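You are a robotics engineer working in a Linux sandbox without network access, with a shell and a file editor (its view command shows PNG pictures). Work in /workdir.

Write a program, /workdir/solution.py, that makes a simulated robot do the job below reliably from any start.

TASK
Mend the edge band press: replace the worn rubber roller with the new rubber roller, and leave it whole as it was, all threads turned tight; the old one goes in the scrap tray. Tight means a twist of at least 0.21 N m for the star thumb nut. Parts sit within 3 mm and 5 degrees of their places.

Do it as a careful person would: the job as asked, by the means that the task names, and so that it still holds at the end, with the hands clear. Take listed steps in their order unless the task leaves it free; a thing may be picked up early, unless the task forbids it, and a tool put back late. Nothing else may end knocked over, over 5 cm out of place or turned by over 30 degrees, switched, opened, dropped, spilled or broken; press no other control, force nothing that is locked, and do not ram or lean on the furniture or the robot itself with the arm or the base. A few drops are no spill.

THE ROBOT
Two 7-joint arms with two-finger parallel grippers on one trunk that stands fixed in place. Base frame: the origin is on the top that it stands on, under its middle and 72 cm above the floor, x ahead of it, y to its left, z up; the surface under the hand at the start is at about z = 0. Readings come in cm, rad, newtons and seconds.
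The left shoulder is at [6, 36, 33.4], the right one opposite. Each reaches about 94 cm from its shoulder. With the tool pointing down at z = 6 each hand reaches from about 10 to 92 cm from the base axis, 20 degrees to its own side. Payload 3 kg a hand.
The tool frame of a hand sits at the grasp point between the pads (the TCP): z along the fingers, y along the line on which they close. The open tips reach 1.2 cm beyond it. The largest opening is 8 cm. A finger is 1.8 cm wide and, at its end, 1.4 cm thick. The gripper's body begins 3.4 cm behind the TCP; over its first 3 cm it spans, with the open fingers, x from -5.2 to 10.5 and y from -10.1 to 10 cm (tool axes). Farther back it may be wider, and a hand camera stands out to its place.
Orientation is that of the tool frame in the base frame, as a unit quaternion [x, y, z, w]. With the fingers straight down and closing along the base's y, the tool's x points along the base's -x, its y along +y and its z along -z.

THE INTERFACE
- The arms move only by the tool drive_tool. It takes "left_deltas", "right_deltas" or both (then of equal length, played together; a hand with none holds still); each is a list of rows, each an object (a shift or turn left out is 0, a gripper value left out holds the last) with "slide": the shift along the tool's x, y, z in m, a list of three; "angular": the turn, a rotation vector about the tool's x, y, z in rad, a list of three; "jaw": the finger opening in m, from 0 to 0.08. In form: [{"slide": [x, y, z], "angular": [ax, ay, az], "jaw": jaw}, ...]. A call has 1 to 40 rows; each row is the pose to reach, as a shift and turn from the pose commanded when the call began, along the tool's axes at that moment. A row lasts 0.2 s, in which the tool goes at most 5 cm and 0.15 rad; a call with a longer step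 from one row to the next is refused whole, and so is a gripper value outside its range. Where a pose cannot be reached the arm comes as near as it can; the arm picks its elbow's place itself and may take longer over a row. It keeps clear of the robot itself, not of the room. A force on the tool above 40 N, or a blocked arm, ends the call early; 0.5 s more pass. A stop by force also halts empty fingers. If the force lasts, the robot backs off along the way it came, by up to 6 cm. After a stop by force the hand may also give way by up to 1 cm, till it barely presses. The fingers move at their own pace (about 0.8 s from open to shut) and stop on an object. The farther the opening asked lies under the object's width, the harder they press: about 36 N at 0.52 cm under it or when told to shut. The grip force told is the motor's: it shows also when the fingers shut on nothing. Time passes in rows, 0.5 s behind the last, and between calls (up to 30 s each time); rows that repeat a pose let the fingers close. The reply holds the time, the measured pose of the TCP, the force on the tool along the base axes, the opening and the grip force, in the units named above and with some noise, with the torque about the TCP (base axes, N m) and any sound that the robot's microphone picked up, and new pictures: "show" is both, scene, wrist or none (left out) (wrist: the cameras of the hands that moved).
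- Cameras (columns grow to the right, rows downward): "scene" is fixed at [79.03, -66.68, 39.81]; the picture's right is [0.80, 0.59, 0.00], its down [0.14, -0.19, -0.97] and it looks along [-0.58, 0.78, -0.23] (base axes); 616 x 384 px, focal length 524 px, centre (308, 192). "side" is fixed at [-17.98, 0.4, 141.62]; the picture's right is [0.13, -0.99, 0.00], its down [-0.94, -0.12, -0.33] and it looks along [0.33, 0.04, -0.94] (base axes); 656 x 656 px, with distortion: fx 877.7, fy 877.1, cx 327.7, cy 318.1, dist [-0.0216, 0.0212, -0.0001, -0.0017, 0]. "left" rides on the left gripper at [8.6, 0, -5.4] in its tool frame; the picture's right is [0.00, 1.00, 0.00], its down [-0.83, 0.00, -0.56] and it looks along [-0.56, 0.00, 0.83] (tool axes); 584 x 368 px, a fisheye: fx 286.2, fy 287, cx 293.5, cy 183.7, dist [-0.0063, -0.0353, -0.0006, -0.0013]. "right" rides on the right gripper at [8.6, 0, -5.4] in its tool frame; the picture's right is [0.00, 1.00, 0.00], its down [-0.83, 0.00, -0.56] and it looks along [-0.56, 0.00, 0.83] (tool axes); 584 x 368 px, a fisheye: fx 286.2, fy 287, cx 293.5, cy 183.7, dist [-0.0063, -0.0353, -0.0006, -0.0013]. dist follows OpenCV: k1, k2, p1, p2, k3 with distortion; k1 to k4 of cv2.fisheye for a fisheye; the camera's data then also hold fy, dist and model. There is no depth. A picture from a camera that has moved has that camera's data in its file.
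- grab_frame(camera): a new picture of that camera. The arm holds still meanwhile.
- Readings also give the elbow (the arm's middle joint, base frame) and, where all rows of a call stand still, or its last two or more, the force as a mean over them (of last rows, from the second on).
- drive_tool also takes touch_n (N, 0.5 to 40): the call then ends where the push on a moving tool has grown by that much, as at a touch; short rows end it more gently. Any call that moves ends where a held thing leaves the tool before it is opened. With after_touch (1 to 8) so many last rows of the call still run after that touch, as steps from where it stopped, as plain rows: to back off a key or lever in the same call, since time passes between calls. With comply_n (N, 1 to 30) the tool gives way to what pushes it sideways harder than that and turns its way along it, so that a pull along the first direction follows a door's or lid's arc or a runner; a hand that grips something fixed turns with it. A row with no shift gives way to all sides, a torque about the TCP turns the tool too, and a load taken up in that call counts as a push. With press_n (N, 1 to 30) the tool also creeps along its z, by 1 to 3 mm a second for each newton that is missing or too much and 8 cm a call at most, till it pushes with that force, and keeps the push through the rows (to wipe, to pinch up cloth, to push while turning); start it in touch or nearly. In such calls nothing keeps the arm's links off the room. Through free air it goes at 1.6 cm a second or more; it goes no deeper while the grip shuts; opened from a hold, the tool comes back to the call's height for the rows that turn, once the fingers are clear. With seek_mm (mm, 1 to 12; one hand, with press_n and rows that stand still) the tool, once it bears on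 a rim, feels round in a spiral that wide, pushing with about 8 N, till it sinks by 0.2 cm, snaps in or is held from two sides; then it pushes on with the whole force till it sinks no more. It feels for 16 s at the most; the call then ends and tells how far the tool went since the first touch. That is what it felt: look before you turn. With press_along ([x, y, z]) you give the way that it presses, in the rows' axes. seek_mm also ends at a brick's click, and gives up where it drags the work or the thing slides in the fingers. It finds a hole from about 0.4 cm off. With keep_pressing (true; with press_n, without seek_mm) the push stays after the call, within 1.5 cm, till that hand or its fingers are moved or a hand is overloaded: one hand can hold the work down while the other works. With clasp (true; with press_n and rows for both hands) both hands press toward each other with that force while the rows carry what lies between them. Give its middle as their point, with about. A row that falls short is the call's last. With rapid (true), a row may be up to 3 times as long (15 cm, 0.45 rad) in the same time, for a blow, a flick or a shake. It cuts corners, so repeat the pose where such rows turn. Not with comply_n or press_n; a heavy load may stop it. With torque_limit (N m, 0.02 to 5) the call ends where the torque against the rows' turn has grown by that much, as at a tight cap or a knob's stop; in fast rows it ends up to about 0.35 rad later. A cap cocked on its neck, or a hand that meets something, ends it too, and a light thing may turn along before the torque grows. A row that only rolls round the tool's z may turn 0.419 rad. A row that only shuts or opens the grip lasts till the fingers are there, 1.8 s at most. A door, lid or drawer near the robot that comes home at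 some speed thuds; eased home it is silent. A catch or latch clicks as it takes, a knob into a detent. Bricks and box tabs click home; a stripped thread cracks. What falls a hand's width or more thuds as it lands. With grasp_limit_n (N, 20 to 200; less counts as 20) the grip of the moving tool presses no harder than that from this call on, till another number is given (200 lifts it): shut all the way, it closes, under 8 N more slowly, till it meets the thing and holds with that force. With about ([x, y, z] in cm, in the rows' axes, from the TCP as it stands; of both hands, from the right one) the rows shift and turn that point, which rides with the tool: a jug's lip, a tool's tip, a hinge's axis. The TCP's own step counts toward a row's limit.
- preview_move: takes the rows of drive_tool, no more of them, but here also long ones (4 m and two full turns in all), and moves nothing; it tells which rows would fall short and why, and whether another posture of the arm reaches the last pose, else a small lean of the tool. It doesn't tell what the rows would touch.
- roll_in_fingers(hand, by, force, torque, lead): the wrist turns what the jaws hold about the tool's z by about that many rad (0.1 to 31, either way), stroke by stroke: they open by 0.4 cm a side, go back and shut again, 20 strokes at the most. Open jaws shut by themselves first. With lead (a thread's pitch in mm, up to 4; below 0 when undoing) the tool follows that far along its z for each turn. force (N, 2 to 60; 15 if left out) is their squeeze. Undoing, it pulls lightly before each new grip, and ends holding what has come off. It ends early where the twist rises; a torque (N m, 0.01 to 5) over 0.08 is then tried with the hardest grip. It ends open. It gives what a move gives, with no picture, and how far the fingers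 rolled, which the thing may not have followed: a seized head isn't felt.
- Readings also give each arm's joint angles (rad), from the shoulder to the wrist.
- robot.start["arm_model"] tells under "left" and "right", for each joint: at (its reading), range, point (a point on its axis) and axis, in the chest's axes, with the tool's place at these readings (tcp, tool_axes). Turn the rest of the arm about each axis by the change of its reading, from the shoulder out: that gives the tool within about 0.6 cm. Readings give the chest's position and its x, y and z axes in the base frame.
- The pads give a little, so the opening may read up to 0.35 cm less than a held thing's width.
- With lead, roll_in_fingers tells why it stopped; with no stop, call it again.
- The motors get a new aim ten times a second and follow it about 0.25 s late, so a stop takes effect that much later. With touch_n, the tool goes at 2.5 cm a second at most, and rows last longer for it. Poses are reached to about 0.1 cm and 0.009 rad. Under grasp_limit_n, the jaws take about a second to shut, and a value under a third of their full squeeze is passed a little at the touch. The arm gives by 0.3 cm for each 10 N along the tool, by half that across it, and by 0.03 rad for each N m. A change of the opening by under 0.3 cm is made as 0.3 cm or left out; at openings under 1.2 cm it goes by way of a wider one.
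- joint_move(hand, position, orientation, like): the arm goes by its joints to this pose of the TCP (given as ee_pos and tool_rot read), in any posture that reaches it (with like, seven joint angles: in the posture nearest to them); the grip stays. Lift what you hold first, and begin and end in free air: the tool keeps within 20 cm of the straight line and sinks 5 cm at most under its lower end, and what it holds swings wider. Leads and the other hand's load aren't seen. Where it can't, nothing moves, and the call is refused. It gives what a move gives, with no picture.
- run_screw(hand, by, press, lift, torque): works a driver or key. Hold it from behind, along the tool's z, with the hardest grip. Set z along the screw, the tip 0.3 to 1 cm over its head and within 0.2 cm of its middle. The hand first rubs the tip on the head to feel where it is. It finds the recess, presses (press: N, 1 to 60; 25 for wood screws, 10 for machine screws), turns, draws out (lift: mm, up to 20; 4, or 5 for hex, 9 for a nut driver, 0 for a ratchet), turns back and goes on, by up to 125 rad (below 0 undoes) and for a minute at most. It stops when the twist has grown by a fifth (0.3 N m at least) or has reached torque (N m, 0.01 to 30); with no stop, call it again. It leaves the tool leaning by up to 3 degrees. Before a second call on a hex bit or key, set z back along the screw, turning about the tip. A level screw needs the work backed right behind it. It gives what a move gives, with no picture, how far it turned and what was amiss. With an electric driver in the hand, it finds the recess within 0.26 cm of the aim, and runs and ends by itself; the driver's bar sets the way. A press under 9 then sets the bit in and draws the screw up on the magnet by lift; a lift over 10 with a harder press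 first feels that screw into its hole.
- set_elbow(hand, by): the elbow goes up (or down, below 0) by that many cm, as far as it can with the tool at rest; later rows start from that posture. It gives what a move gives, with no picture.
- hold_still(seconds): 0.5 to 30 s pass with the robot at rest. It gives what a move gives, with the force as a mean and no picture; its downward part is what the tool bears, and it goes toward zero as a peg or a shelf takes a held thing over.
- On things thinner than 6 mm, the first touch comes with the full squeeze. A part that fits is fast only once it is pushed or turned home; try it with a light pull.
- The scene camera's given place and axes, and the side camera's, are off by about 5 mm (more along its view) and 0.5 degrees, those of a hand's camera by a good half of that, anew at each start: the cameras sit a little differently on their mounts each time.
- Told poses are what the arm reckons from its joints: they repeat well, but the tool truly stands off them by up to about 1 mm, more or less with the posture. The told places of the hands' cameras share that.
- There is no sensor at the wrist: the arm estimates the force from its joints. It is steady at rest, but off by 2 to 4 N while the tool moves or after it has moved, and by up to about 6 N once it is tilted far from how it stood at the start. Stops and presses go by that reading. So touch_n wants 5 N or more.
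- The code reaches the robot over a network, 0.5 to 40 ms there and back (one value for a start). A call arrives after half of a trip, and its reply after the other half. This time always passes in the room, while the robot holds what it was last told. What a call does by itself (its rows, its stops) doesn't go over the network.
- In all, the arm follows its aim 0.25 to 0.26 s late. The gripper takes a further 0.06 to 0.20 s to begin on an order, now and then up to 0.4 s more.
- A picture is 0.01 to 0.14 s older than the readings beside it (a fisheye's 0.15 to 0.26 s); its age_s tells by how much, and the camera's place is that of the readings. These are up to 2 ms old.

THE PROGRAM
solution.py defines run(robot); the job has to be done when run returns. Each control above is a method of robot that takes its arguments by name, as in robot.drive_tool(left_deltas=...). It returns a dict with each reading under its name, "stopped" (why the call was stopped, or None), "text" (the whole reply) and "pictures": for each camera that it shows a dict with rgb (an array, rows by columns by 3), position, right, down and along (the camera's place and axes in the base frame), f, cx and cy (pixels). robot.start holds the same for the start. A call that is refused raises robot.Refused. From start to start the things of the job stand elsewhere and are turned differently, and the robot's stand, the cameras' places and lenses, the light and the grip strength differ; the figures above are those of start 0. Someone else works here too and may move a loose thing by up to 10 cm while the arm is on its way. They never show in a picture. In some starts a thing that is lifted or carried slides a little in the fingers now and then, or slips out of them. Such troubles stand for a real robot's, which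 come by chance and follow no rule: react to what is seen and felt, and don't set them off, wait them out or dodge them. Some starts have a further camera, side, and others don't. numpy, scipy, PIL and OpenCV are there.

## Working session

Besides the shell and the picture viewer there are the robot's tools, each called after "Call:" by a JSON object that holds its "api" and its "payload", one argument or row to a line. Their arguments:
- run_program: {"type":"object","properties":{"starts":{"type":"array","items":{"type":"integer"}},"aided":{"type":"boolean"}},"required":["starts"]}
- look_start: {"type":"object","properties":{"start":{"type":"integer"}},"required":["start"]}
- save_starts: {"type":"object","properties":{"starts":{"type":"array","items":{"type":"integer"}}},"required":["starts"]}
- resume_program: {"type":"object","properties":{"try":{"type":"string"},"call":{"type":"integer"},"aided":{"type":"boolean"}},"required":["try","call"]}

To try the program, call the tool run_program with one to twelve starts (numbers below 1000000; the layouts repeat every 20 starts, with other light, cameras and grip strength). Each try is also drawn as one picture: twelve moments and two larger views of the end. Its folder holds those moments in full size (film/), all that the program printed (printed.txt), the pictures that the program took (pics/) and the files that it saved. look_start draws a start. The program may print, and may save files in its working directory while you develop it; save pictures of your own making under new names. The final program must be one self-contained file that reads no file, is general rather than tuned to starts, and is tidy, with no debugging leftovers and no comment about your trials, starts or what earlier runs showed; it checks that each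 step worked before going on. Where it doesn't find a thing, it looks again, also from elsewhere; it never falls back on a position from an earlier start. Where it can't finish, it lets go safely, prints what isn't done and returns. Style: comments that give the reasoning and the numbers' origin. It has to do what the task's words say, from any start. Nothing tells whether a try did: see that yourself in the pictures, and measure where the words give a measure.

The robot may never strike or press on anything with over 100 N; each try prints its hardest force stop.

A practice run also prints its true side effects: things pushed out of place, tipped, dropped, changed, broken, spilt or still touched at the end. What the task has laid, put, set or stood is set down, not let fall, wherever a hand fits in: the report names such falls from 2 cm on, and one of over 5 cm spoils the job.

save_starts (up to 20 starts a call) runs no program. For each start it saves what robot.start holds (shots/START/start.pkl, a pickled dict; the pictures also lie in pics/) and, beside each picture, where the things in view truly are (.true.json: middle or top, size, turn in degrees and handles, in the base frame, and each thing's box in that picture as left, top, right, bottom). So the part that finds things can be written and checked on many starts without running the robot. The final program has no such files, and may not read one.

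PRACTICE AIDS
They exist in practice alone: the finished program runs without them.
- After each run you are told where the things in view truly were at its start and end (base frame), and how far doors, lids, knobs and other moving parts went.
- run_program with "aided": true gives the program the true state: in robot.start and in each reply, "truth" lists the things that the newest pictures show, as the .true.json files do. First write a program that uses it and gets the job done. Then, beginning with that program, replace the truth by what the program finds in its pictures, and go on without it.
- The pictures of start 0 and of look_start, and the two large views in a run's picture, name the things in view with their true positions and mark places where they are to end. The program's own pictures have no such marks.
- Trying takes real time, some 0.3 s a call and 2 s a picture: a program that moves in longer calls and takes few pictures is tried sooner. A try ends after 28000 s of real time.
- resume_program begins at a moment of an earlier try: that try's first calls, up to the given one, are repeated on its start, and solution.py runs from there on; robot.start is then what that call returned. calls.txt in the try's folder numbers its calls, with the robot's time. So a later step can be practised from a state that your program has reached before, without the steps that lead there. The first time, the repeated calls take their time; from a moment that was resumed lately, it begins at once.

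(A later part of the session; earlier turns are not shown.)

```bash
cd /workdir; ls; ls dev runs | head -120; wc -l src/*.py; cat dev/build.sh
```

```text
dev
pics
runs
shots
solution.py
src
start0
tools_truth.py
dev:
base0.py
base1.py
build.sh
col.py
drags.py
ed.py
exp_drop.py
exp_flip.py
exp_guard.py
exp_rock.py
exp_seek.py
fk.py
hook.py
hv.py
lg.sh
mc.py
mont.py
pk.py
rp.py
st.sh
t_cal.py
t_cal2.py
t_geo.py
v0.py

runs:
002_start2
003_start2
004_start1
004_start13
004_start2
004_start7
005_start2
006_start0
006_start4
006_start5
006_start8
007_start10
007_start11
007_start12
007_start13
007_start14
007_start15
007_start16
007_start2
007_start3
007_start4
007_start8
007_start9
008_start13
008_start17
008_start6
008_start7
009_start6
009_start7
010_start1
011_start3
012_start0
013_start0
013_start1
013_start10
013_start13
013_start17
013_start2
013_start6
013_start7
014_start1
014_start13
014_start7
015_start1
016_start0
016_start1
016_start13
016_start17
017_start10
017_start11
017_start2
017_start23
017_start24
017_start25
017_start26
017_start29
017_start32
017_start39
017_start7
017_start8
018_start26
019_start26
020_start20
020_start26
020_start27
020_start29
020_start34
020_start35
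020_start36
020_start38
021_start34
022_start34
022_start38
023_start20
023_start26
023_start27
023_start35
023_start36
023_start41
023_start54
023_start58
  378 src/a_geometry.py
  263 src/b_vision.py
  302 src/c_arm.py
  356 src/d_workplace.py
  558 src/e_job.py
 1857 total
#!/bin/sh
# build.sh [dev [extra.py]]
cd /workdir; cat src/*.py > solution.py
[ "$1" = dev ] && cat dev/hook.py $2 >> solution.py
python -c "import runpy,os; os.chdir('/tmp'); runpy.run_path('/workdir/solution.py')" && wc -l solution.py
```

```bash
cd /workdir; cat src/a_geometry.py src/b_vision.py
```

```text
"""Replace the worn rubber roller of the edge band press.

The press is a stack on two studs and three pins: two star nuts, the finger
guard, two spacer sleeves, the yoke, the brass collar and the roller.  The
right hand takes the stack apart, lays the parts on the board, swaps the
roller and builds the stack up again.  The left hand serves the places that lie
too near the right shoulder.  All places come from the hand cameras.

Lengths are in cm and angles in degrees, in the robot's base frame, unless a
comment says otherwise.  The sizes of the press and its board were measured in
the hand cameras' pictures, those of the hand likewise and by touch.
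"""
import copy
import functools
import itertools

import cv2
import numpy as np
from scipy.ndimage import map_coordinates
from scipy.optimize import least_squares
from scipy.spatial import ConvexHull
from scipy.spatial.transform import Rotation

UP = np.array([0.0, 0.0, 1.0])
BOARD = 1.8       # top of the wooden board
BASE = 3.8        # top of the press's green base
STUD = 9.8        # the studs stand this far to either side of the middle pin
FINGERTIP = 1.24  # the fingertips reach this far beyond the TCP
# At the board the hand can tilt from -30 (the camera nearly touches) to 50 (its other side does).
TILTS = (0, -10, 10, -20, 20, -30, 30, 40, 50)


class Stuck(Exception):
    """A step cannot be finished; the text says which and why."""


class Mishap(Exception):
    """Something went otherwise than planned; the step can be tried again."""


class Slip(Mishap):
    """A part has left the fingers; last_seen is the part as it was held."""

    def __init__(self, arm, last_seen):
        super().__init__(f'the {last_seen.name} slipped out of the fingers')
        self.arm, self.last_seen = arm, last_seen


# ---------------------------------------------------------------- geometry

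def turn(axis, angle):
    return Rotation.from_euler(axis, angle, degrees=True).as_matrix()


def spin(vector):
    """The rotation matrix of a rotation vector in rad."""
    return Rotation.from_rotvec(vector).as_matrix()


def spin_between(start, end):
    """The rotation vector (rad, in the axes of start) from start to end."""
    return Rotation.from_matrix(start.T @ end).as_rotvec()


def down(yaw, tilt=0.0):
    """Fingers down, the camera looking towards yaw; tilt > 0 raises the camera."""
    return turn('z', yaw) @ np.diag([-1.0, 1.0, -1.0]) @ turn('y', tilt)


def heading(rot):
    """The yaw of a frame, read from its y axis, which a tilt leaves alone."""
    return np.degrees(np.arctan2(-rot[0, 1], rot[1, 1]))


def wrap(angle):
    return (angle + 180) % 360 - 180


def length(vector):
    return float(np.linalg.norm(vector))


def along_ring(corners, spacing):
    """Points at about this spacing round a closed polygon, none on a corner."""
    points = []
    for a, b in zip(corners, np.roll(corners, -1, axis=0)):
        count = max(1, round(length(b - a) / spacing))
        points.append(a + np.outer((np.arange(count) + 0.5) / count, b - a))
    return np.vstack(points)


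def circle(radius, x=0.0, y=0.0, z=0.0):
    angles = np.arange(24) * np.pi / 12
    return np.c_[x + radius * np.cos(angles), y + radius * np.sin(angles), np.full(24, z)]


def swept(points, shift):
    """The points at every cm or so of a shift."""
    return np.vstack([points + step for step in np.linspace(0 * shift, shift, int(length(shift)) + 2)])


class Solid:
    """A box (size x, y, z) or a cylinder about its z (size diameter, height)."""

    def __init__(self, size, pos=(0, 0, 0), rot=np.eye(3), colours=()):
        self.round = len(size) == 2
        self.half = np.array([size[0], *size] if self.round else size, float) / 2
        self.pos, self.rot, self.colours = np.array(pos, float), rot, colours

    def at(self, pos, rot=None):
        other = copy.copy(self)
        other.pos, other.rot = np.array(pos, float), self.rot if rot is None else rot
        return other

    def shown(self):
        """The piece of it that has its colours."""
        return self

    def pieces(self):
        """The convex pieces that make it up."""
        return [self]

    def world(self, points):
        return self.pos + np.asarray(points) @ self.rot.T

    def local(self, points):
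        return (np.asarray(points) - self.pos) @ self.rot

    def corners(self):
        if self.round:
            radius, _, z = self.half
            return self.world(np.vstack([circle(radius, z=z), circle(radius, z=-z)]))
        return self.world(self.half * list(itertools.product((-1, 1), repeat=3)))

    def cloud(self):
        """Points through the solid, closer together than a stud with its margin is wide."""
        axes = [np.linspace(-h, h, int(2 * h / 0.9) + 2) for h in self.half]
        points = np.stack(np.meshgrid(*axes), -1).reshape(-1, 3)
        if self.round:
            points = points[np.hypot(*points[:, :2].T) <= self.half[0]]
        return np.vstack([self.world(points), self.corners()])

    def outline(self, eye):
        """Points on the silhouette, counter-clockwise as seen from an eye above."""
        corners = self.corners()
        rays = corners - eye
        hull = ConvexHull(rays[:, :2] / np.maximum(-rays[:, 2:], 0.1))
        return along_ring(corners[hull.vertices], 0.4)

    def top(self, x, y):
        """The height of the upper face over these places, 0 beside the solid."""
        faces = ConvexHull(self.corners()).equations
        rise = np.where(np.abs(faces[:, 2]) < 1e-6, 1e-6, faces[:, 2])
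        z = -(faces[:, 3] + x[..., None] * faces[:, 0] + y[..., None] * faces[:, 1]) / rise
        upper, lower = z[..., rise > 0].min(-1), z[..., rise < 0].max(-1)
        return np.where(upper >= lower, upper, 0)


class Part(Solid):
    """A loose thing.  Its x is the width that the fingers span, its z points up.

    seat is its middle in the frame of the press, and spot the place in that frame near
    which it is laid by.  grip is the height of the TCP over its underside, and marks are
    dark shapes on its top (stripes or holes).  ledges are the heights over its seat at
    which a long part meets the tip or the shoulder of a peg.
    """
    EITHER_WAY_UP = True
    HIDDEN_BY = ()  # its own colours that may cover the piece which is looked for

    def __init__(self, name, size, colours, seat=None, spot=None, grip=None, marks=(), ledges=()):
        super().__init__(size, colours=colours)
        self.name, self.seat, self.spot, self.grip, self.marks = name, seat, spot, grip, marks
        self.width, self.ledges = size[0], ledges
        # seated: on its studs or pin.  level: upright on a flat surface.  askew: in any
        # other pose, or known only roughly.  unknown: in the hand, or yet to be found.
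        self.state = 'unknown'
        self.seen_from = None    # the yaw of the look that last measured it
        self.overturned = False  # the guard with its stripes down; its pose is kept upright

    def put(self, pose, state):
        self.pos, self.rot, self.state = pose.pos, pose.rot, state

    def lean(self):
        return np.degrees(np.arccos(np.clip(self.rot[2, 2], -1, 1)))

    def flipped(self):
        """The other way up, with the same silhouette."""
        other = self.at(self.pos, self.rot @ turn('y', 180))
        return other.at(self.pos + self.shown().pos - other.shown().pos)

    def belied(self, views):
        """Whether the views show that it is the other way up."""
        return False

    def rests(self, yaw):
        """The ways it may lie on a flat surface: its turn and the height of its middle."""
        ways = [(turn('z', yaw), self.half[2])]
        if self.round:
            ways += [(turn('z', a) @ turn('y', 90), self.half[0]) for a in (0, 45, 90, 135)]
        return ways

    def rightings(self, axis):
        """The tilts at which to let go of a round part with this axis in the tool frame.

        Returns (cost, tilt), the best first.  A cylinder as high as it is wide falls back onto
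        a face from up to 45 degrees; 30 is safe.  On its side it needs one more go.
        """
        options = []
        for tilt in TILTS:
            lean = np.degrees(np.arccos(np.clip(down(0, tilt)[2] @ axis, -1, 1)))
            for rest, cost in ((0, 0), (90, 10), (180, 4 if self.EITHER_WAY_UP else 20)):
                if abs(lean - rest) < 31:
                    options.append((cost + abs(lean - rest) / 15 + abs(tilt) / 100, tilt))
        return sorted(options)

    def settled(self, terrain):
        """The part as it comes to rest when it is let go like this."""
        axis = self.rot[:, 2]
        if not self.round:
            rot = turn('z', heading(self.rot))
        elif abs(axis[2]) > 0.7:
            rot = np.eye(3) if axis[2] > 0 or self.EITHER_WAY_UP else turn('y', 180)
        else:
            rot = turn('z', np.degrees(np.arctan2(axis[1], axis[0]))) @ turn('y', 90)
        height = self.half[2] if abs(rot[2, 2]) > 0.5 else self.half[0]
        return self.at(np.r_[self.pos[:2], terrain.height(self.pos) + height], rot)

    def span(self, rot):
        """What the fingers span with the hand turned so: its width, or else end to end."""
        return 2 * self.half[2] if abs(self.rot[:, 2] @ rot[:, 1]) > 0.7 else self.width

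    def holds(self):
        """Poses of the hand that grip the part: (cost, position, turn, room to go higher)."""
        top_grip = self.world([0, 0, self.grip - self.half[2]])
        # The pads must cover 0.38 of its side at the least.
        room = 2 * self.half[2] + FINGERTIP - 0.38 - self.grip
        if not self.round:
            return [(abs(off), top_grip + off * self.rot[:, 1], self.rot @ down(yaw), room)
                    for yaw in (90, -90) for off in (0, -2.5, 2.5)]
        if self.lean() < 12:
            # Beside something high there may be room only for a hand that leans away.
            tilts = (0,) if self.state == 'seated' else (0, -20, 20, -30, 30, 40)
            return [(abs(tilt) / 5, top_grip, down(yaw, tilt), room)
                    for yaw in range(0, 360, 10) for tilt in tilts]
        # It lies or leans: close across its axis, tilted so that it can be stood up.  If it
        # lies against something, its ends may be all that is free.
        axis = self.rot[:, 2]
        turns = (0, 180, 90, 270) if abs(axis[2]) < 0.25 else (0, 180)
        yaws = np.degrees(np.arctan2(axis[1], axis[0])) + np.array(
            range(0, 360, 20) if self.lean() > 168 else turns)
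        rots = [down(yaw, tilt) for yaw in yaws for tilt in TILTS]
        return [(self.rightings(axis @ rot)[0][0] + 2 * abs(axis @ rot[:, 1]), self.shown().pos, rot, 0.95)
                for rot in rots]


class Nut(Part):
    EITHER_WAY_UP = False
    HIDDEN_BY = ('black',)
    STROKES = 9
    strokes = STROKES  # of the wrist that it takes to get it off

    def shown(self):
        """Only the star is red; the hub under it is black.  The lobes' hull is 3.1 across."""
        return Solid((3.1, 1.1), self.world([0, 0, 0.5]), self.rot, self.colours)

    def belied(self, views):
        """The black hub tells; unless it shows clearly, it is underneath."""
        def hub_seen(nut):
            hub = Solid((1.8, 1.0), nut.world([0, 0, -0.55]), nut.rot, self.HIDDEN_BY)
            return max(view.shows(hub) for view in views)
        return hub_seen(self.flipped()) > hub_seen(self) + 0.2 * self.rot[2, 2]

    def rests(self, yaw):
        sides = [(turn('z', yaw) @ turn('y', 90), 1.5) for yaw in range(0, 360, 45)]
        return [(np.eye(3), self.half[2]), (turn('y', 180), self.half[2]), *sides]


class Tray(Part):
    def pieces(self):
        x, y, z = 2 * self.half
        walls = [((0.6, y, z), (side * (x - 0.6) / 2, 0, 0)) for side in (-1, 1)]
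        walls += [((x, 0.6, z), (0, side * (y - 0.6) / 2, 0)) for side in (-1, 1)]
        floor = ((x, y, 0.4), (0, 0, 0.2 - z / 2))
        return [Solid(size, self.world(pos), self.rot) for size, pos in (*walls, floor)]

    def contains(self, part):
        return bool(np.all(np.abs(self.local(part.pos)) < self.half + (-1, -1, 0.2)))

    def rests(self, yaw):
        """It is nearly square, so its blob does not tell which way it is turned."""
        return [(turn('z', yaw + more), self.half[2]) for more in (0, 45, 90, 135)]


def guard_stripes():
    """The guard's six slanted stripes, counter-clockwise."""
    corners = np.array([(-1, -1), (1, -1), (1, 1), (-1, 1)]) * (2.0, 0.483)
    return [np.array([(x, y + (k - 2.5) * 2.25 - 0.3125 * x, 0.25) for x, y in corners])
            for k in range(6)]


def press_fixtures():
    """What stays on the board, in the frame of the press: x ahead, y along the yoke."""
    steel = ('steel', 'black')
    solids = [Solid((35, 86, BOARD), (9, 0, BOARD / 2)),
              Solid((11, 25, BASE), (-0.5, 0, BASE / 2)),
              Solid((3.2, 24.4, 0.1), (-4.2, 0, BASE), colours=('steel', 'red')),  # FEED plate
              Solid((0.8, 6.7), (0, 0, 7.15), colours=steel),                      # middle pin
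              Solid((1.0, 2.0), (-3, -19.5, 2.8), colours=('brown',)),             # peg
              Solid((1.5, 12, 2.0), (13, 27, 2.8), colours=('brown',)),            # row of pegs
              Solid((15, 14, 1.2), (1, 28, 2.4), colours=('brown',)),              # two battens
              Solid((33, 90, 0.4), (36.5, 0, 13.1), turn('y', -54))]               # leaflets
    for side in (-1, 1):
        solids += [Solid((4.4, 5.6), (0, 5 * side, 6.6), colours=steel),           # steel roller
                   Solid((0.8, 1.1), (0, 5 * side, 9.95), colours=steel),          # its pin
                   Solid((1.6, 5.6), (0, STUD * side, 6.6), colours=steel),        # post
                   Solid((0.8, 4.4), (0, STUD * side, 11.6), colours=steel)]       # stud
    return solids


# The robot's own fixed parts: the camera pole with its clamp, and the feet of both arms.
TALL, CEILING = 100, 60  # too high to be passed over, and the highest that a path may go
ROBOT = [Solid((6, TALL), (0, 0, TALL / 2)), Solid((15, 13), (0, 0, 6.5), colours=('steel', 'black')),
         *(Solid((10, TALL), (6, y, TALL / 2)) for y in (-36, 36)),
         *(Solid((17, 14), (6, y, 7), colours=('steel', 'black')) for y in (-36, 36))]

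# The hand without its fingers, in the tool frame: palm, side box, camera with stalk, wrist.
# It is taken 0.25 lower than it is, for safety.
CAMERA = np.array([8.6, 0, -5.4])
HAND = (0, 0, 0.25) + np.vstack([solid.cloud() for solid in (
    Solid((4.2, 20.2, 7.6), (0, 0, -7.2)), Solid((3.2, 3.6, 6), (-3.6, 0, -7.4)),
    Solid((2.6, 3.0, 2.6), (9.2, 0, -6.5), turn('y', -34)),
    Solid((6, 2, 1), (5, 0, -8.2), turn('y', -20)), Solid((10, 10), (0, 0, -16)))])


@functools.cache
def hand_cloud(opening):
    """The hand with its fingers, which are 1.4 thick at the end and spread above."""
    fingers = [Solid(size, (0, side * (opening / 2 + out), z)).cloud() for side in (-1, 1)
               for size, out, z in (((1.8, 1.4, 1.8), 0.7, FINGERTIP - 0.9),
                                    ((2.0, 2.4, 2.8), 1.5, -2.0))]
    return np.vstack([HAND, *fingers])


class Terrain:
    """The height of the highest thing over each place, with all things widened by a margin.

    The hand always comes from above, so this tells how low it may go anywhere.
    """
    CELL = 0.2
    ORIGIN = np.array([-10.0, -80.0])
    SHAPE = (450, 850)

    def __init__(self, solids):
        self.heights = {0: np.zeros(self.SHAPE, np.float32)}
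        for solid in solids:
            corners = solid.corners()
            (i0, i1), (j0, j1) = self.cells(np.array([corners.min(0), corners.max(0)]))
            i, j = np.mgrid[i0:i1 + 1, j0:j1 + 1]
            top = solid.top(self.ORIGIN[0] + i * self.CELL, self.ORIGIN[1] + j * self.CELL)
            self.heights[0][i, j] = np.maximum(self.heights[0][i, j], top)

    def cells(self, points):
        index = np.rint((points[..., :2] - self.ORIGIN) / self.CELL).astype(int)
        index = np.clip(index, 0, np.array(self.SHAPE) - 1)
        return index[..., 0], index[..., 1]

    def height(self, points, margin=0):
        if margin not in self.heights:
            size = 2 * round(margin / self.CELL) + 1
            disc = cv2.getStructuringElement(cv2.MORPH_ELLIPSE, (size, size))
            self.heights[margin] = cv2.dilate(self.heights[0], disc)
        return self.heights[margin][self.cells(points)]

    def clearance(self, points, margin=0):
        """How far the points could sink together before one touches."""
        return float((points[:, 2] - self.height(points, margin)).min())


# ------------------------------------------------------------------ vision

# Colours as log(R/G), log(B/G) and log(G), each less the wood's, so that the light and
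# the camera's colour cast drop out.  Brightness counts little, since shadows change it.
COLOURS = {'wood': [(0, 0, 0), (0.04, -0.04, -0.7)],
           'red': [(0.6, 0.22, -0.4), (1.0, 0.15, -0.9)],
           'orange': [(0.66, -0.55, -0.5)],
           'yellow': [(0.1, -1.25, 0), (0.16, -0.8, -0.6), (-0.1, -0.4, 0.6), (-0.24, 0, 0.7)],
           'green': [(-0.75, 0.05, -0.6), (-0.5, 0, -0.8)],
           'blue': [(-0.5, 0.7, -0.6)],
           'brown': [(0.3, 0.05, -1.3)],
           'steel': [(-0.14, 0.24, -0.1), (-0.2, 0.32, 0.6)],
           'black': [(-0.1, 0.22, -1.2), (-0.1, 0.22, -2.0), (0.04, -0.02, -1.8)]}
COLOUR_WEIGHTS = np.array([1, 1, 0.3], np.float32)
FINGER_ROW = 248  # the fingers show below this row of a hand camera's picture


class View:
    """A picture of a hand camera, with the correction of that camera's mount."""

    def __init__(self, picture, mount):
        self.picture = picture
        self.rgb = picture['rgb'].astype(np.float32)
        logs = np.log(cv2.GaussianBlur(self.rgb, (0, 0), 0.7) + 4)
        red, green, blue = cv2.split(logs)
        self.tint = cv2.merge([red - green, blue - green, green])
        self.wood = None  # the wood's tint in this picture
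        self.yaw = None   # of the hand
        self.correct(mount)

    def correct(self, mount):
        """mount: the camera's shift (cm) and turn (rad) in its own axes."""
        told = np.array([self.picture[axis] for axis in ('right', 'down', 'along')])
        self.eye = self.picture['position'] + mount[:3] @ told
        self.axes = spin(mount[3:]) @ told

    def bend(self, angle):
        """The fisheye's image radius, in focal lengths, at an angle off its axis."""
        return angle * np.polyval([*self.picture['dist'][::-1], 1], angle ** 2)

    def project(self, points):
        seen = (np.asarray(points) - self.eye) @ self.axes.T
        radius = np.linalg.norm(seen[..., :2], axis=-1, keepdims=True) + 1e-9
        flat = seen[..., :2] / radius * self.bend(np.arctan2(radius, seen[..., 2:]))
        lens = self.picture
        return flat * (lens['f'], lens['fy']) + (lens['cx'], lens['cy'])

    def rays(self, pixels):
        lens = self.picture
        flat = (np.asarray(pixels) - (lens['cx'], lens['cy'])) / (lens['f'], lens['fy'])
        radius = np.linalg.norm(flat, axis=-1, keepdims=True) + 1e-9
        angles = np.linspace(0, 1.4, 200)
        angle = np.interp(radius, self.bend(angles), angles)
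        return np.concatenate([flat / radius * np.sin(angle), np.cos(angle)], -1) @ self.axes

    def on_plane(self, pixels, z):
        rays = self.rays(pixels)
        return self.eye + rays * (self.eye[2] - z) / np.maximum(-rays[..., 2:], 1e-3)

    def inside(self, pixels):
        """Which pixels lie above the fingers and within the fisheye's circle."""
        off_axis = np.hypot(pixels[..., 0] - self.picture['cx'], pixels[..., 1] - self.picture['cy'])
        return (pixels[..., 1] > 2) & (pixels[..., 1] < FINGER_ROW) & (off_axis < 280)

    def pixels(self):
        return np.dstack(np.mgrid[:self.rgb.shape[0], :self.rgb.shape[1]][::-1])

    def coloured(self, colours):
        """The mask of the pixels that are nearer to these colours than to any other."""
        nearest = {True: np.inf, False: np.inf}
        for name, shades in COLOURS.items():
            for shade in shades:
                away = (((self.tint - np.float32(self.wood + shade)) * COLOUR_WEIGHTS) ** 2).sum(-1)
                nearest[name in colours] = np.minimum(nearest[name in colours], away)
        return nearest[True] < nearest[False]

    def cover(self, rings):
        """The mask of the pixels within these closed rings of points."""
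        mask = np.zeros(self.rgb.shape[:2], np.uint8)
        for ring in rings:
            cv2.fillPoly(mask, [np.rint(self.project(ring) * 16).astype(np.int32)], 1, shift=4)
        return mask > 0

    def shows(self, solid):
        """The share of a solid's silhouette that has the solid's colours."""
        drawn = self.cover([solid.shown().outline(self.eye)]) & self.inside(self.pixels())
        return self.coloured(solid.colours)[drawn].mean() if drawn.any() else 0.0

    def edges(self, ring, reach):
        """Find a colour step within reach (pixels) across a ring, at each of its points.

        Returns where the steps lie, the ring's outward normals, and the colours on the
        inner and outer side.  A step lies where the two colours are mixed half and half.
        """
        pixels = self.project(ring)
        tangents = np.roll(pixels, -1, 0) - np.roll(pixels, 1, 0)
        normals = tangents[:, ::-1] * (-1, 1) / np.linalg.norm(tangents, axis=1, keepdims=True)
        offsets = np.linspace(-reach, reach, 21)
        profile = sample(self.rgb, pixels[:, None] + normals[:, None] * offsets[:, None])
        inner, outer = profile[:, :3].mean(1), profile[:, -3:].mean(1)
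        step = (inner - outer)[:, None]
        share = ((profile - outer[:, None]) * step).sum(-1) / ((step ** 2).sum(-1) + 1e-6)
        shift = (np.clip(share, 0, 1).sum(1) - 10.5) * reach / 10
        return pixels + normals * shift[:, None], normals, inner, outer


def sample(image, pixels):
    where = [pixels[..., 1], pixels[..., 0]]
    return np.stack([map_coordinates(plane, where, float, order=1, mode='nearest')
                     for plane in cv2.split(image)], -1)


class Blob:
    """A patch of a part's colours in a view.  Pixels in blind tell nothing about the part."""

    def __init__(self, view, patch, blind):
        self.view, self.blind = view, blind
        # The hull closes bores, stripes and the notches of the star.
        hull = cv2.convexHull(cv2.findNonZero(patch.astype(np.uint8)))
        self.mask = cv2.fillConvexPoly(np.zeros(blind.shape, np.uint8), hull, 1)
        self.points = np.argwhere(self.mask)[:, ::-1]
        self.middle = self.points.mean(0)

    def rim_distance(self):
        """Each pixel's distance from the rim of the patch, below 0 within it."""
        outside, within = (cv2.distanceTransform(m, cv2.DIST_L2, cv2.DIST_MASK_PRECISE)
                           for m in (1 - self.mask, self.mask))
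        return np.where(self.mask, 0.5 - within, outside - 0.5)

    def dark_share(self):
        """The share of the patch that is about half as bright as most of it, or darker."""
        light = self.view.tint[(self.mask > 0) & ~self.blind, 2]
        return (light < np.median(light) - 0.6).mean()

    def overlap(self, part):
        """Intersection over union of the patch and the part's silhouette."""
        drawn, seen = self.view.cover([part.shown().outline(self.view.eye)]), self.mask > 0
        either = ((drawn | seen) & ~self.blind).sum()
        return (drawn & seen & ~self.blind).sum() / max(either, 0.3 * drawn.sum(), 1)


def nudged(part, change):
    """The part shifted and turned by (x, y, turn about z[, z, turn about x, about y])."""
    x, y, yaw, z, roll, pitch = np.r_[change, np.zeros(6 - len(change))]
    return part.at(part.pos + (x, y, z), spin([roll, pitch, yaw]) @ part.rot)


def fit_outline(part, blobs, freedoms):
    """Move the part till its silhouette lies on the rims of the blobs."""
    distances = [blob.rim_distance() for blob in blobs]
    for _ in range(4):
        rings = []
        for blob in blobs:
            ring = part.shown().outline(blob.view.eye)
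            near_blind = cv2.dilate(blob.blind.astype(np.uint8), np.ones((5, 5)))
            rings.append(part.local(ring[sample(near_blind, blob.view.project(ring))[:, 0] == 0]))

        def misses(change):
            moved = nudged(part, change[1:])
            rims = [sample(distance, blob.view.project(moved.world(ring)))[:, 0] - change[0]
                    for blob, ring, distance in zip(blobs, rings, distances)]
            # change[0] swells the silhouette, as blur does; what is not seen stays as it is.
            return np.concatenate([*rims, 2 * change[:1], 0.5 * change[1:]])

        part = nudged(part, solve(misses, 1 + freedoms)[1:])
    return part


def solve(misses, unknowns):
    """Least squares from zero on, in which misses of over a pixel or so count less."""
    return least_squares(misses, np.zeros(unknowns), loss='soft_l1', f_scale=0.7, x_scale='jac',
                         max_nfev=25).x


def mark_edges(part, view, reach):
    """The edges of the part's dark marks: points in its own frame, their pixels and normals."""
    found = []
    for mark in part.marks:
        ring = along_ring(mark, 0.3)
        pixels, normals, inner, outer = view.edges(part.world(ring), reach)
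        good = view.inside(pixels) & (inner.sum(1) < 0.75 * outer.sum(1))
        found.append((ring[good], pixels[good], normals[good]))
    return [np.vstack(items) for items in zip(*found)]


def edge_misses(part, view, edges):
    points, pixels, normals = edges
    return ((view.project(part.world(points)) - pixels) * normals).sum(1)


def fit_marks(part, view, freedoms=3):
    """Refine the place of a level part by its marks, to a fraction of a pixel."""
    cores = np.vstack([0.9 * along_ring(mark, 0.3) + 0.1 * mark.mean(0) for mark in part.marks])
    steps = np.arange(-1.0, 1.01, 0.1)
    shifts = np.array([(x, y, 0) for x in steps for y in steps])
    light = sample(view.tint[..., 2], view.project(part.world(cores) + shifts[:, None]))
    part = part.at(part.pos + shifts[light.mean((1, 2)).argmin()])
    scale = view.picture['f'] / length(part.pos - view.eye)  # pixels to the cm
    for reach in (0.35, 0.25, 0.15, 0.15):
        edges = mark_edges(part, view, max(3, reach * scale))
        part = nudged(part, solve(
            lambda change: np.r_[edge_misses(nudged(part, change), view, edges), change], freedoms))
    return part


def calibrate(guard, views):
    """Fit the camera's mount and the guard's place to its stripes, seen from several places.

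    The told mount is off by some 3 mm, and the yoke has only 0.7 mm of play.  An error of
    the mount moves with the hand and the guard does not, which tells them apart.
    Returns the mount, the guard, and the median miss in pixels.
    """
    # Each view first finds the stripes by itself, wherever the wrong mount puts them.
    edges = [mark_edges(fit_marks(guard, view, 6), view, 3) for view in views]

    def misses(change):
        for view in views:
            view.correct(change[:6])
        moved = nudged(guard, change[6:])
        return np.concatenate([*(edge_misses(moved, *pair) for pair in zip(views, edges)), change])

    best = solve(misses, 9)
    return best[:6], nudged(guard, best[6:]), float(np.median(np.abs(misses(best))))


def plate_colours(press, view, blur):
    """The colours on and round the FEED plate, which shows whatever is taken off the press."""
    x, y = np.meshgrid(np.arange(-7, -2.5, 0.15), np.arange(-13.5, 13.6, 0.15))
    grid = np.c_[x.ravel(), y.ravel(), np.full(x.size, BASE)]
    hues = cv2.GaussianBlur(view.tint[..., :2], (0, 0), blur)
    return lambda change: 10 * sample(hues, view.project(nudged(press, change).world(grid))).ravel()


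def follow_press(press, view, first_press, first_view):
    """Where the press stands now, given a view of it from where it stood at first."""
    for blur in (5, 1):
        first = plate_colours(first_press, first_view, blur)([])
        now = plate_colours(press, view, blur)
        press = nudged(press, solve(lambda change: now(change) - first, 3))
    return press


def crossing(blobs):
    """Where the sight lines to two blobs pass each other, and how far apart they are there."""
    eyes = [blob.view.eye for blob in blobs]
    rays = [blob.view.rays(blob.middle) for blob in blobs]
    ranges = np.linalg.lstsq(np.c_[rays[0], -rays[1]], eyes[1] - eyes[0], rcond=None)[0]
    a, b = (eye + ray * far for eye, ray, far in zip(eyes, rays, ranges))
    return (a + b) / 2, length(a - b)


def rough_pose(part, blob, z):
    """The part put level on a blob, its middle at height z and its longer side along the blob's."""
    points = blob.view.on_plane(blob.points[::3], z)
    if part.round:
        return part.at(points.mean(0), np.eye(3))
    x, y = np.linalg.eigh(np.cov(points[:, :2].T))[1][:, -1]
    # Of the two ways round take the one nearer to how it lay before.
    before = heading(part.rot)
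    yaw = before + wrap(2 * (np.degrees(np.arctan2(-x, y)) - before)) / 2
    return part.at(points.mean(0), turn('z', yaw))
```

```bash
cd /workdir; cat src/c_arm.py
```

```text
# -------------------------------------------------------------------- arms

class Arm:
    """One arm: its readings, its moves, and the part that it holds."""
    REACH = (30, 77)     # from the shoulder, with the fingers down near the board
    WRIST = (-3.2, 1.5)  # rad; nearer to the last joint's stops the elbow swings aside
    TOUCH = 9            # N; the force reading wanders by up to 6 N on the move

    def __init__(self, robot, side):
        self.robot, self.side, self.reading = robot, side, robot.start
        self.sign = 1 if side == 'right' else -1  # the left arm is the right one's mirror image
        self.shoulder = np.array([6.0, -36.0 * self.sign])
        self.facing = np.array([42, -18.0 * self.sign, 36])  # where it waits for a hand-over
        self.parked = False
        self.mount, self.wood = np.zeros(6), None
        self.opening = 8.0
        self.part = None  # the part that it holds, or held last
        self.load = None  # a copy of the held part, placed in the tool frame

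    def read(self, name):
        return self.reading[f'{self.side}_{name}']

    @property
    def pos(self):
        return np.array(self.read('ee_pos'), float)

    @property
    def rot(self):
        return Rotation.from_quat(self.read('tool_rot')).as_matrix()

    @property
    def wrist(self):
        return self.read('joint angles')[6]

    def carried(self, pos=None, rot=None):
        """The held part as it is now, or as it would be with the hand at this pose."""
        pos, rot = self.pos if pos is None else pos, self.rot if rot is None else rot
        return self.load.at(pos + rot @ self.load.pos, rot @ self.load.rot)

    # -- what the arm can do

    def bearing(self, pos):
        x, y = pos[:2] - self.shoulder
        return np.degrees(np.arctan2(y, x))

    def wrist_at(self, pos, rot):
        """The last joint's angle (rad) at a pose: it makes up the bearing less the yaw."""
        middle = np.degrees(np.mean(self.WRIST))
        return np.radians(middle + wrap(self.sign * (self.bearing(pos) - heading(rot)) - middle))

    def yaw_at(self, pos, wrist):
        return self.bearing(pos) - self.sign * np.degrees(wrist)

    def near(self, pos):
        return self.REACH[0] <= length(pos[:2] - self.shoulder) <= self.REACH[1]

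    def reaches(self, pos, rot):
        return self.near(pos) and self.WRIST[0] < self.wrist_at(pos, rot) < self.WRIST[1] + 0.1

    def swing(self, pos, rot):
        """The change of yaw to a pose, the way round that the last joint allows."""
        # An elbow that has swung aside may have taken the hand beyond the usual range.
        now = self.wrist + np.radians(wrap(np.degrees(self.wrist_at(self.pos, self.rot) - self.wrist)))
        return self.yaw_at(pos, self.wrist_at(pos, rot)) - self.yaw_at(self.pos, now)

    def can_follow(self, poses):
        rows = self.rows(self.thinned(poses, 6, 0.4))
        rows = rows[::-(len(rows) // 40 + 1)][::-1]  # 40 at the most, with the last among them
        return 'short' not in self.robot.preview_move(**{f'{self.side}_deltas': rows})['text']

    # -- moves

    def call(self, control, **arguments):
        """Give an order.  Returns why it was stopped, or an empty text."""
        try:
            self.reading = getattr(self.robot, control)(**arguments)
        except self.robot.Refused as reason:
            raise Mishap(f'the {self.side} arm refused an order ({reason})') from reason
        return self.reading['stopped'] or ''

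    def drive(self, rows, **options):
        stop = self.call('drive_tool', **{f'{self.side}_deltas': rows}, **options)
        if self.load and ('left the tool' in stop or not self.grips()):
            part, self.load = self.carried(), None
            raise Slip(self, part)
        return stop

    def grips(self):
        """Empty fingers close to the opening asked; a part keeps them 0.45 or more above it."""
        return self.read('finger_gap') > self.opening + 0.25

    def thinned(self, poses, step, angle):
        """Poses along a path from here, no farther apart than step (cm) and angle (rad)."""
        path = [(self.pos, self.rot), *poses]
        turns = [spin_between(a[1], b[1]) for a, b in zip(path, path[1:])]
        efforts = [max(length(b[0] - a[0]) / step, length(t) / angle, 1e-6)
                   for a, b, t in zip(path, path[1:], turns)]
        ends = np.cumsum(efforts)
        result = []
        for at in np.linspace(0, ends[-1], int(ends[-1]) + 2)[1:]:
            k = min(np.searchsorted(ends, at), len(ends) - 1)
            share = 1 - (ends[k] - at) / efforts[k]
            (start, rot), (end, _) = path[k], path[k + 1]
            result.append((start + share * (end - start), rot @ spin(share * turns[k])))
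        return result

    def rows(self, poses):
        """Rows count from the measured pose, so each call also makes up the last one's miss."""
        rows, last = [], np.zeros(3)
        for pos, rot in poses:
            vector = spin_between(self.rot, rot)
            # Beyond half a turn, go on the same way round.
            beyond = vector * (1 - 2 * np.pi / max(length(vector), 1e-9))
            last = min(vector, beyond, key=lambda option: length(option - last))
            rows.append({'slide': ((pos - self.pos) @ self.rot / 100).tolist(),
                         'angular': last.tolist()})
        return rows

    def follow(self, poses, step):
        """Go along a path through free air; a row lasts 0.2 s and may turn 0.15 rad."""
        poses = self.thinned(poses, step, 0.13)
        poses.append(poses[-1])
        for first in range(0, len(poses), 40):
            if self.drive(self.rows(poses[first:first + 40])):
                raise Mishap(f'the {self.side} hand was stopped on its way')
        pos, rot = poses[-1]
        if length(pos - self.pos) > 0.8 or length(spin_between(self.rot, rot)) > 0.08:
            raise Mishap(f'the {self.side} hand fell short of its aim')

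    def feel(self, pos, rot=None, step=0.3, force=TOUCH):
        """Go straight to a pose, slowly; True if a touch ended the move."""
        poses = self.thinned([(pos, self.rot if rot is None else rot)], step, 0.05)
        return any(self.drive(self.rows(poses[first:first + 40]), touch_n=force)
                   for first in range(0, len(poses), 40))

    def feel_to(self, z, expected=None, step=0.3, force=TOUCH):
        """Go straight up or down to height z; True if something is in the way.

        The force reading now and then feigns a touch, so one that comes unexpected
        counts only if the hand stops at the same height again.
        """
        aim, rot, last = np.r_[self.pos[:2], z], self.rot, np.inf
        while self.feel(aim, rot, step, force):
            height = self.pos[2]
            if abs(height - last) < 0.15 or (expected is not None and abs(height - expected) < 0.2):
                return True
            last, step = height, min(step, 0.2)
        return False

    def land(self, z):
        """Sink till something bears, which should be at height z; the last of it at half speed."""
        return self.feel_to(z + 0.35) or self.feel_to(z - 0.45, z, 0.15)

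    def rock_down(self, pos, rot):
        """Sink 3 mm from a pose while sweeping 2 mm to all sides of it.

        That brings each hole of a long part over its peg before the part tilts much:
        with one end caught it turns in the fingers under 2 N, which is too little to feel.
        """
        corners = [(0, 0), (0, 1), (0, -1), (0.6, -1), (0.6, 1), (-0.6, 1), (-0.6, -1),
                   (0, -1), (0, 1), (0, -0.6), (0, 0)]
        depths = np.linspace(0, 0.3, len(corners))
        path = [(pos + rot @ (0.2 * x, 0.2 * y, depth), rot) for (x, y), depth in zip(corners, depths)]
        self.drive(self.rows(self.thinned(path, 0.08, 0.05)[:40]))

    def seek(self):
        """Let the arm's own spiral search find the peg that the held part rests on."""
        self.drive([{}] * 2, press_n=self.TOUCH, seek_mm=4)

    def set_jaws(self, opening):
        self.opening = min(opening, 8.0)
        self.drive([{'jaw': self.opening / 100}] * 2)

    def let_go(self, opening):
        self.load = None
        self.set_jaws(opening)

    def take_posture(self, pos, rot, joints=None):
        """Go to a pose by the joints; unless told otherwise, with the elbow straight up."""
        if joints is None:
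            joints = list(self.read('joint angles'))
            joints[::2] = self.sign * np.radians(self.bearing(pos)), 0, 0, self.wrist_at(pos, rot)
        self.call('joint_move', hand=self.side, position=pos.tolist(),
                  orientation=Rotation.from_matrix(rot).as_quat().tolist(), like=list(joints))

    def unwind(self):
        """Turning nuts swings the elbow aside bit by bit, and a tilt may flip the wrist."""
        joints = self.read('joint angles')
        aside = joints[0] - self.sign * np.radians(self.bearing(self.pos))
        if abs(aside) > 0.35 or abs(joints[4]) > 1:
            self.take_posture(self.pos, self.rot)

    def high_pose(self, bearing):
        return np.r_[self.shoulder, 54] + 50 * turn('z', bearing)[:, 0], down(bearing)

    def park(self, terrain):
        """Make room for the other arm, straight ahead: there are shelves to the right.

        The shoulder is wide along its second axis, so the joints (worked out from the
        arm's model) turn its narrow side to the board.
        """
        if not self.parked:
            # Straight up, unless the other arm's shoulder is over it.
            above, rot = np.r_[self.pos[:2], max(self.pos[2], 38)], down(heading(self.rot))
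            if not any(self.travel(pos, rot, terrain) for pos in (above, np.array([36.0, 0, 38]))):
                self.take_posture(above, rot)
            self.unwind()
            self.travel(*self.high_pose(0), terrain)
            self.take_posture(*self.high_pose(0), (0.7, -0.21, -0.61, 1.72, -0.12, 1.59, 0.1))
            self.parked = True

    def unpark(self):
        if self.parked:
            self.take_posture(*self.high_pose(45 * self.sign))
            self.parked = False

    def face_other(self, terrain):
        """Hold the hand level, pointing at the other arm, high enough to clear the press.

        On the way there by rows the elbow would sink to the bench, so the last of it goes by
        the joints, which are worked out from the arm's model.
        """
        if not self.parked and not self.travel(self.facing, down(90 * self.sign), terrain):
            raise Mishap(f'the {self.side} hand finds no way to the other')
        self.take_posture(self.facing, down(90 * self.sign, -90), (0, -0.3, 0, 2.7, 1.6, 1.6, -2.4))
        self.parked = False

    def face_down(self):
        if self.rot[2, 2] > -0.5:
            self.follow([(np.r_[self.pos[0], self.facing[1], self.pos[2]], self.rot)], 2.0)
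            self.take_posture(self.facing, down(90 * self.sign))

    def look(self):
        # The picture is up to 0.26 s older than the pose told with it.
        self.call('hold_still', seconds=0.5)
        picture = self.robot.grab_frame(camera=self.side)['pictures'][self.side]
        return View(picture, self.mount)

    def route(self, pos, rot, terrain, spare, via):
        """A path to a pose, or to the lowest free place over it.

        Seen from above it is straight, or leads through via, where the hand then turns.
        A load goes no higher than it must, so that it comes to no harm should it slip out.
        """
        cloud = hand_cloud(self.load.width if self.load else self.opening)
        margin, gap = (1.2, 0.9 + spare) if self.load else (1.8, 1.5)
        if self.load:
            cloud = np.vstack([cloud, self.load.cloud()])
        swing = self.swing(pos, rot)
        lean = spin_between(self.rot, turn('z', -swing) @ rot)
        # Each corner is a place and the share of the turn that is done there.
        corners = [np.r_[self.pos, 0], np.r_[pos, 1]]
        if via is not None:
            corners[1:1] = np.r_[via, 0], np.r_[via, 1]
        steps = (0.8, 0.8, 0.8, 1 / max(abs(swing) / 5, length(lean) / 0.08, 1))
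        points = np.vstack([np.linspace(a, b, int(length((b - a) / steps)) + 2)
                            for a, b in zip(corners, corners[1:])])
        places = points[:, :3]
        rots = [turn('z', swing * share) @ self.rot @ spin(lean * share) for share in points[:, 3]]
        need = np.array([place[2] + gap - terrain.clearance(place + cloud @ turned.T, margin)
                         for place, turned in zip(places, rots)])
        end = np.r_[pos[:2], max(pos[2], need[-1])]
        need = np.max([need, np.r_[need[1:], need[-1]], np.r_[need[0], need[:-1]]], axis=0)
        kept = [0, -1] if self.load else slice(None)
        need[kept] = np.maximum(need, places[:, 2])[kept]
        # Rise once and sink once, rather than dip between two things.
        places[:, 2] = np.minimum(np.maximum.accumulate(need), np.maximum.accumulate(need[::-1])[::-1])
        return [*zip(places, rots), (end, rot)]

    def travel(self, pos, rot, terrain, spare=0.0):
        """Go to a pose, or as near over it as is free.  False if the arm finds no way."""
        clear_of_robot = np.array([36, np.clip(pos[1], -12, 12), max(pos[2], self.pos[2])])
        for via in (None, self.pos, pos, clear_of_robot):
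            path = self.route(pos, rot, terrain, spare, via)
            if max(place[2] for place, _ in path) < CEILING and self.can_follow([*path, (pos, rot)]):
                self.follow(path, 1.5 if self.load else 3.0)
                return True
        return False

    def stroke(self, angle, regrip=None, **options):
        """Turn a nut by angle (rad, clockwise).

        regrip is (opening, advance): first loosen the fingers so far, follow the nut along
        its thread by so much, and turn back to the far end of the wrist's range.
        """
        def roll(start, end, advance):
            count = int(abs(end - start) / 0.41) + 1  # a pure roll may be 0.419 rad a row
            return [{'angular': [0, 0, start + (end - start) * k / count],
                     'slide': [0, 0, advance / 100]} for k in range(1, count + 1)]

        rows, back, advance = [], 0.0, 0.0
        if regrip:
            loose, advance = regrip
            back = self.sign * (self.stroke_start(angle) - self.wrist)
            rows = [{'jaw': loose / 100}, *roll(0, 0, advance), *roll(0, back, advance)]
            rows += [rows[-1], dict(rows[-1], jaw=self.opening / 100)]
        return self.drive(rows + roll(back, back + angle, advance), **options)

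    def stroke_start(self, angle):
        return self.WRIST[0] if angle * self.sign > 0 else self.WRIST[1]
```

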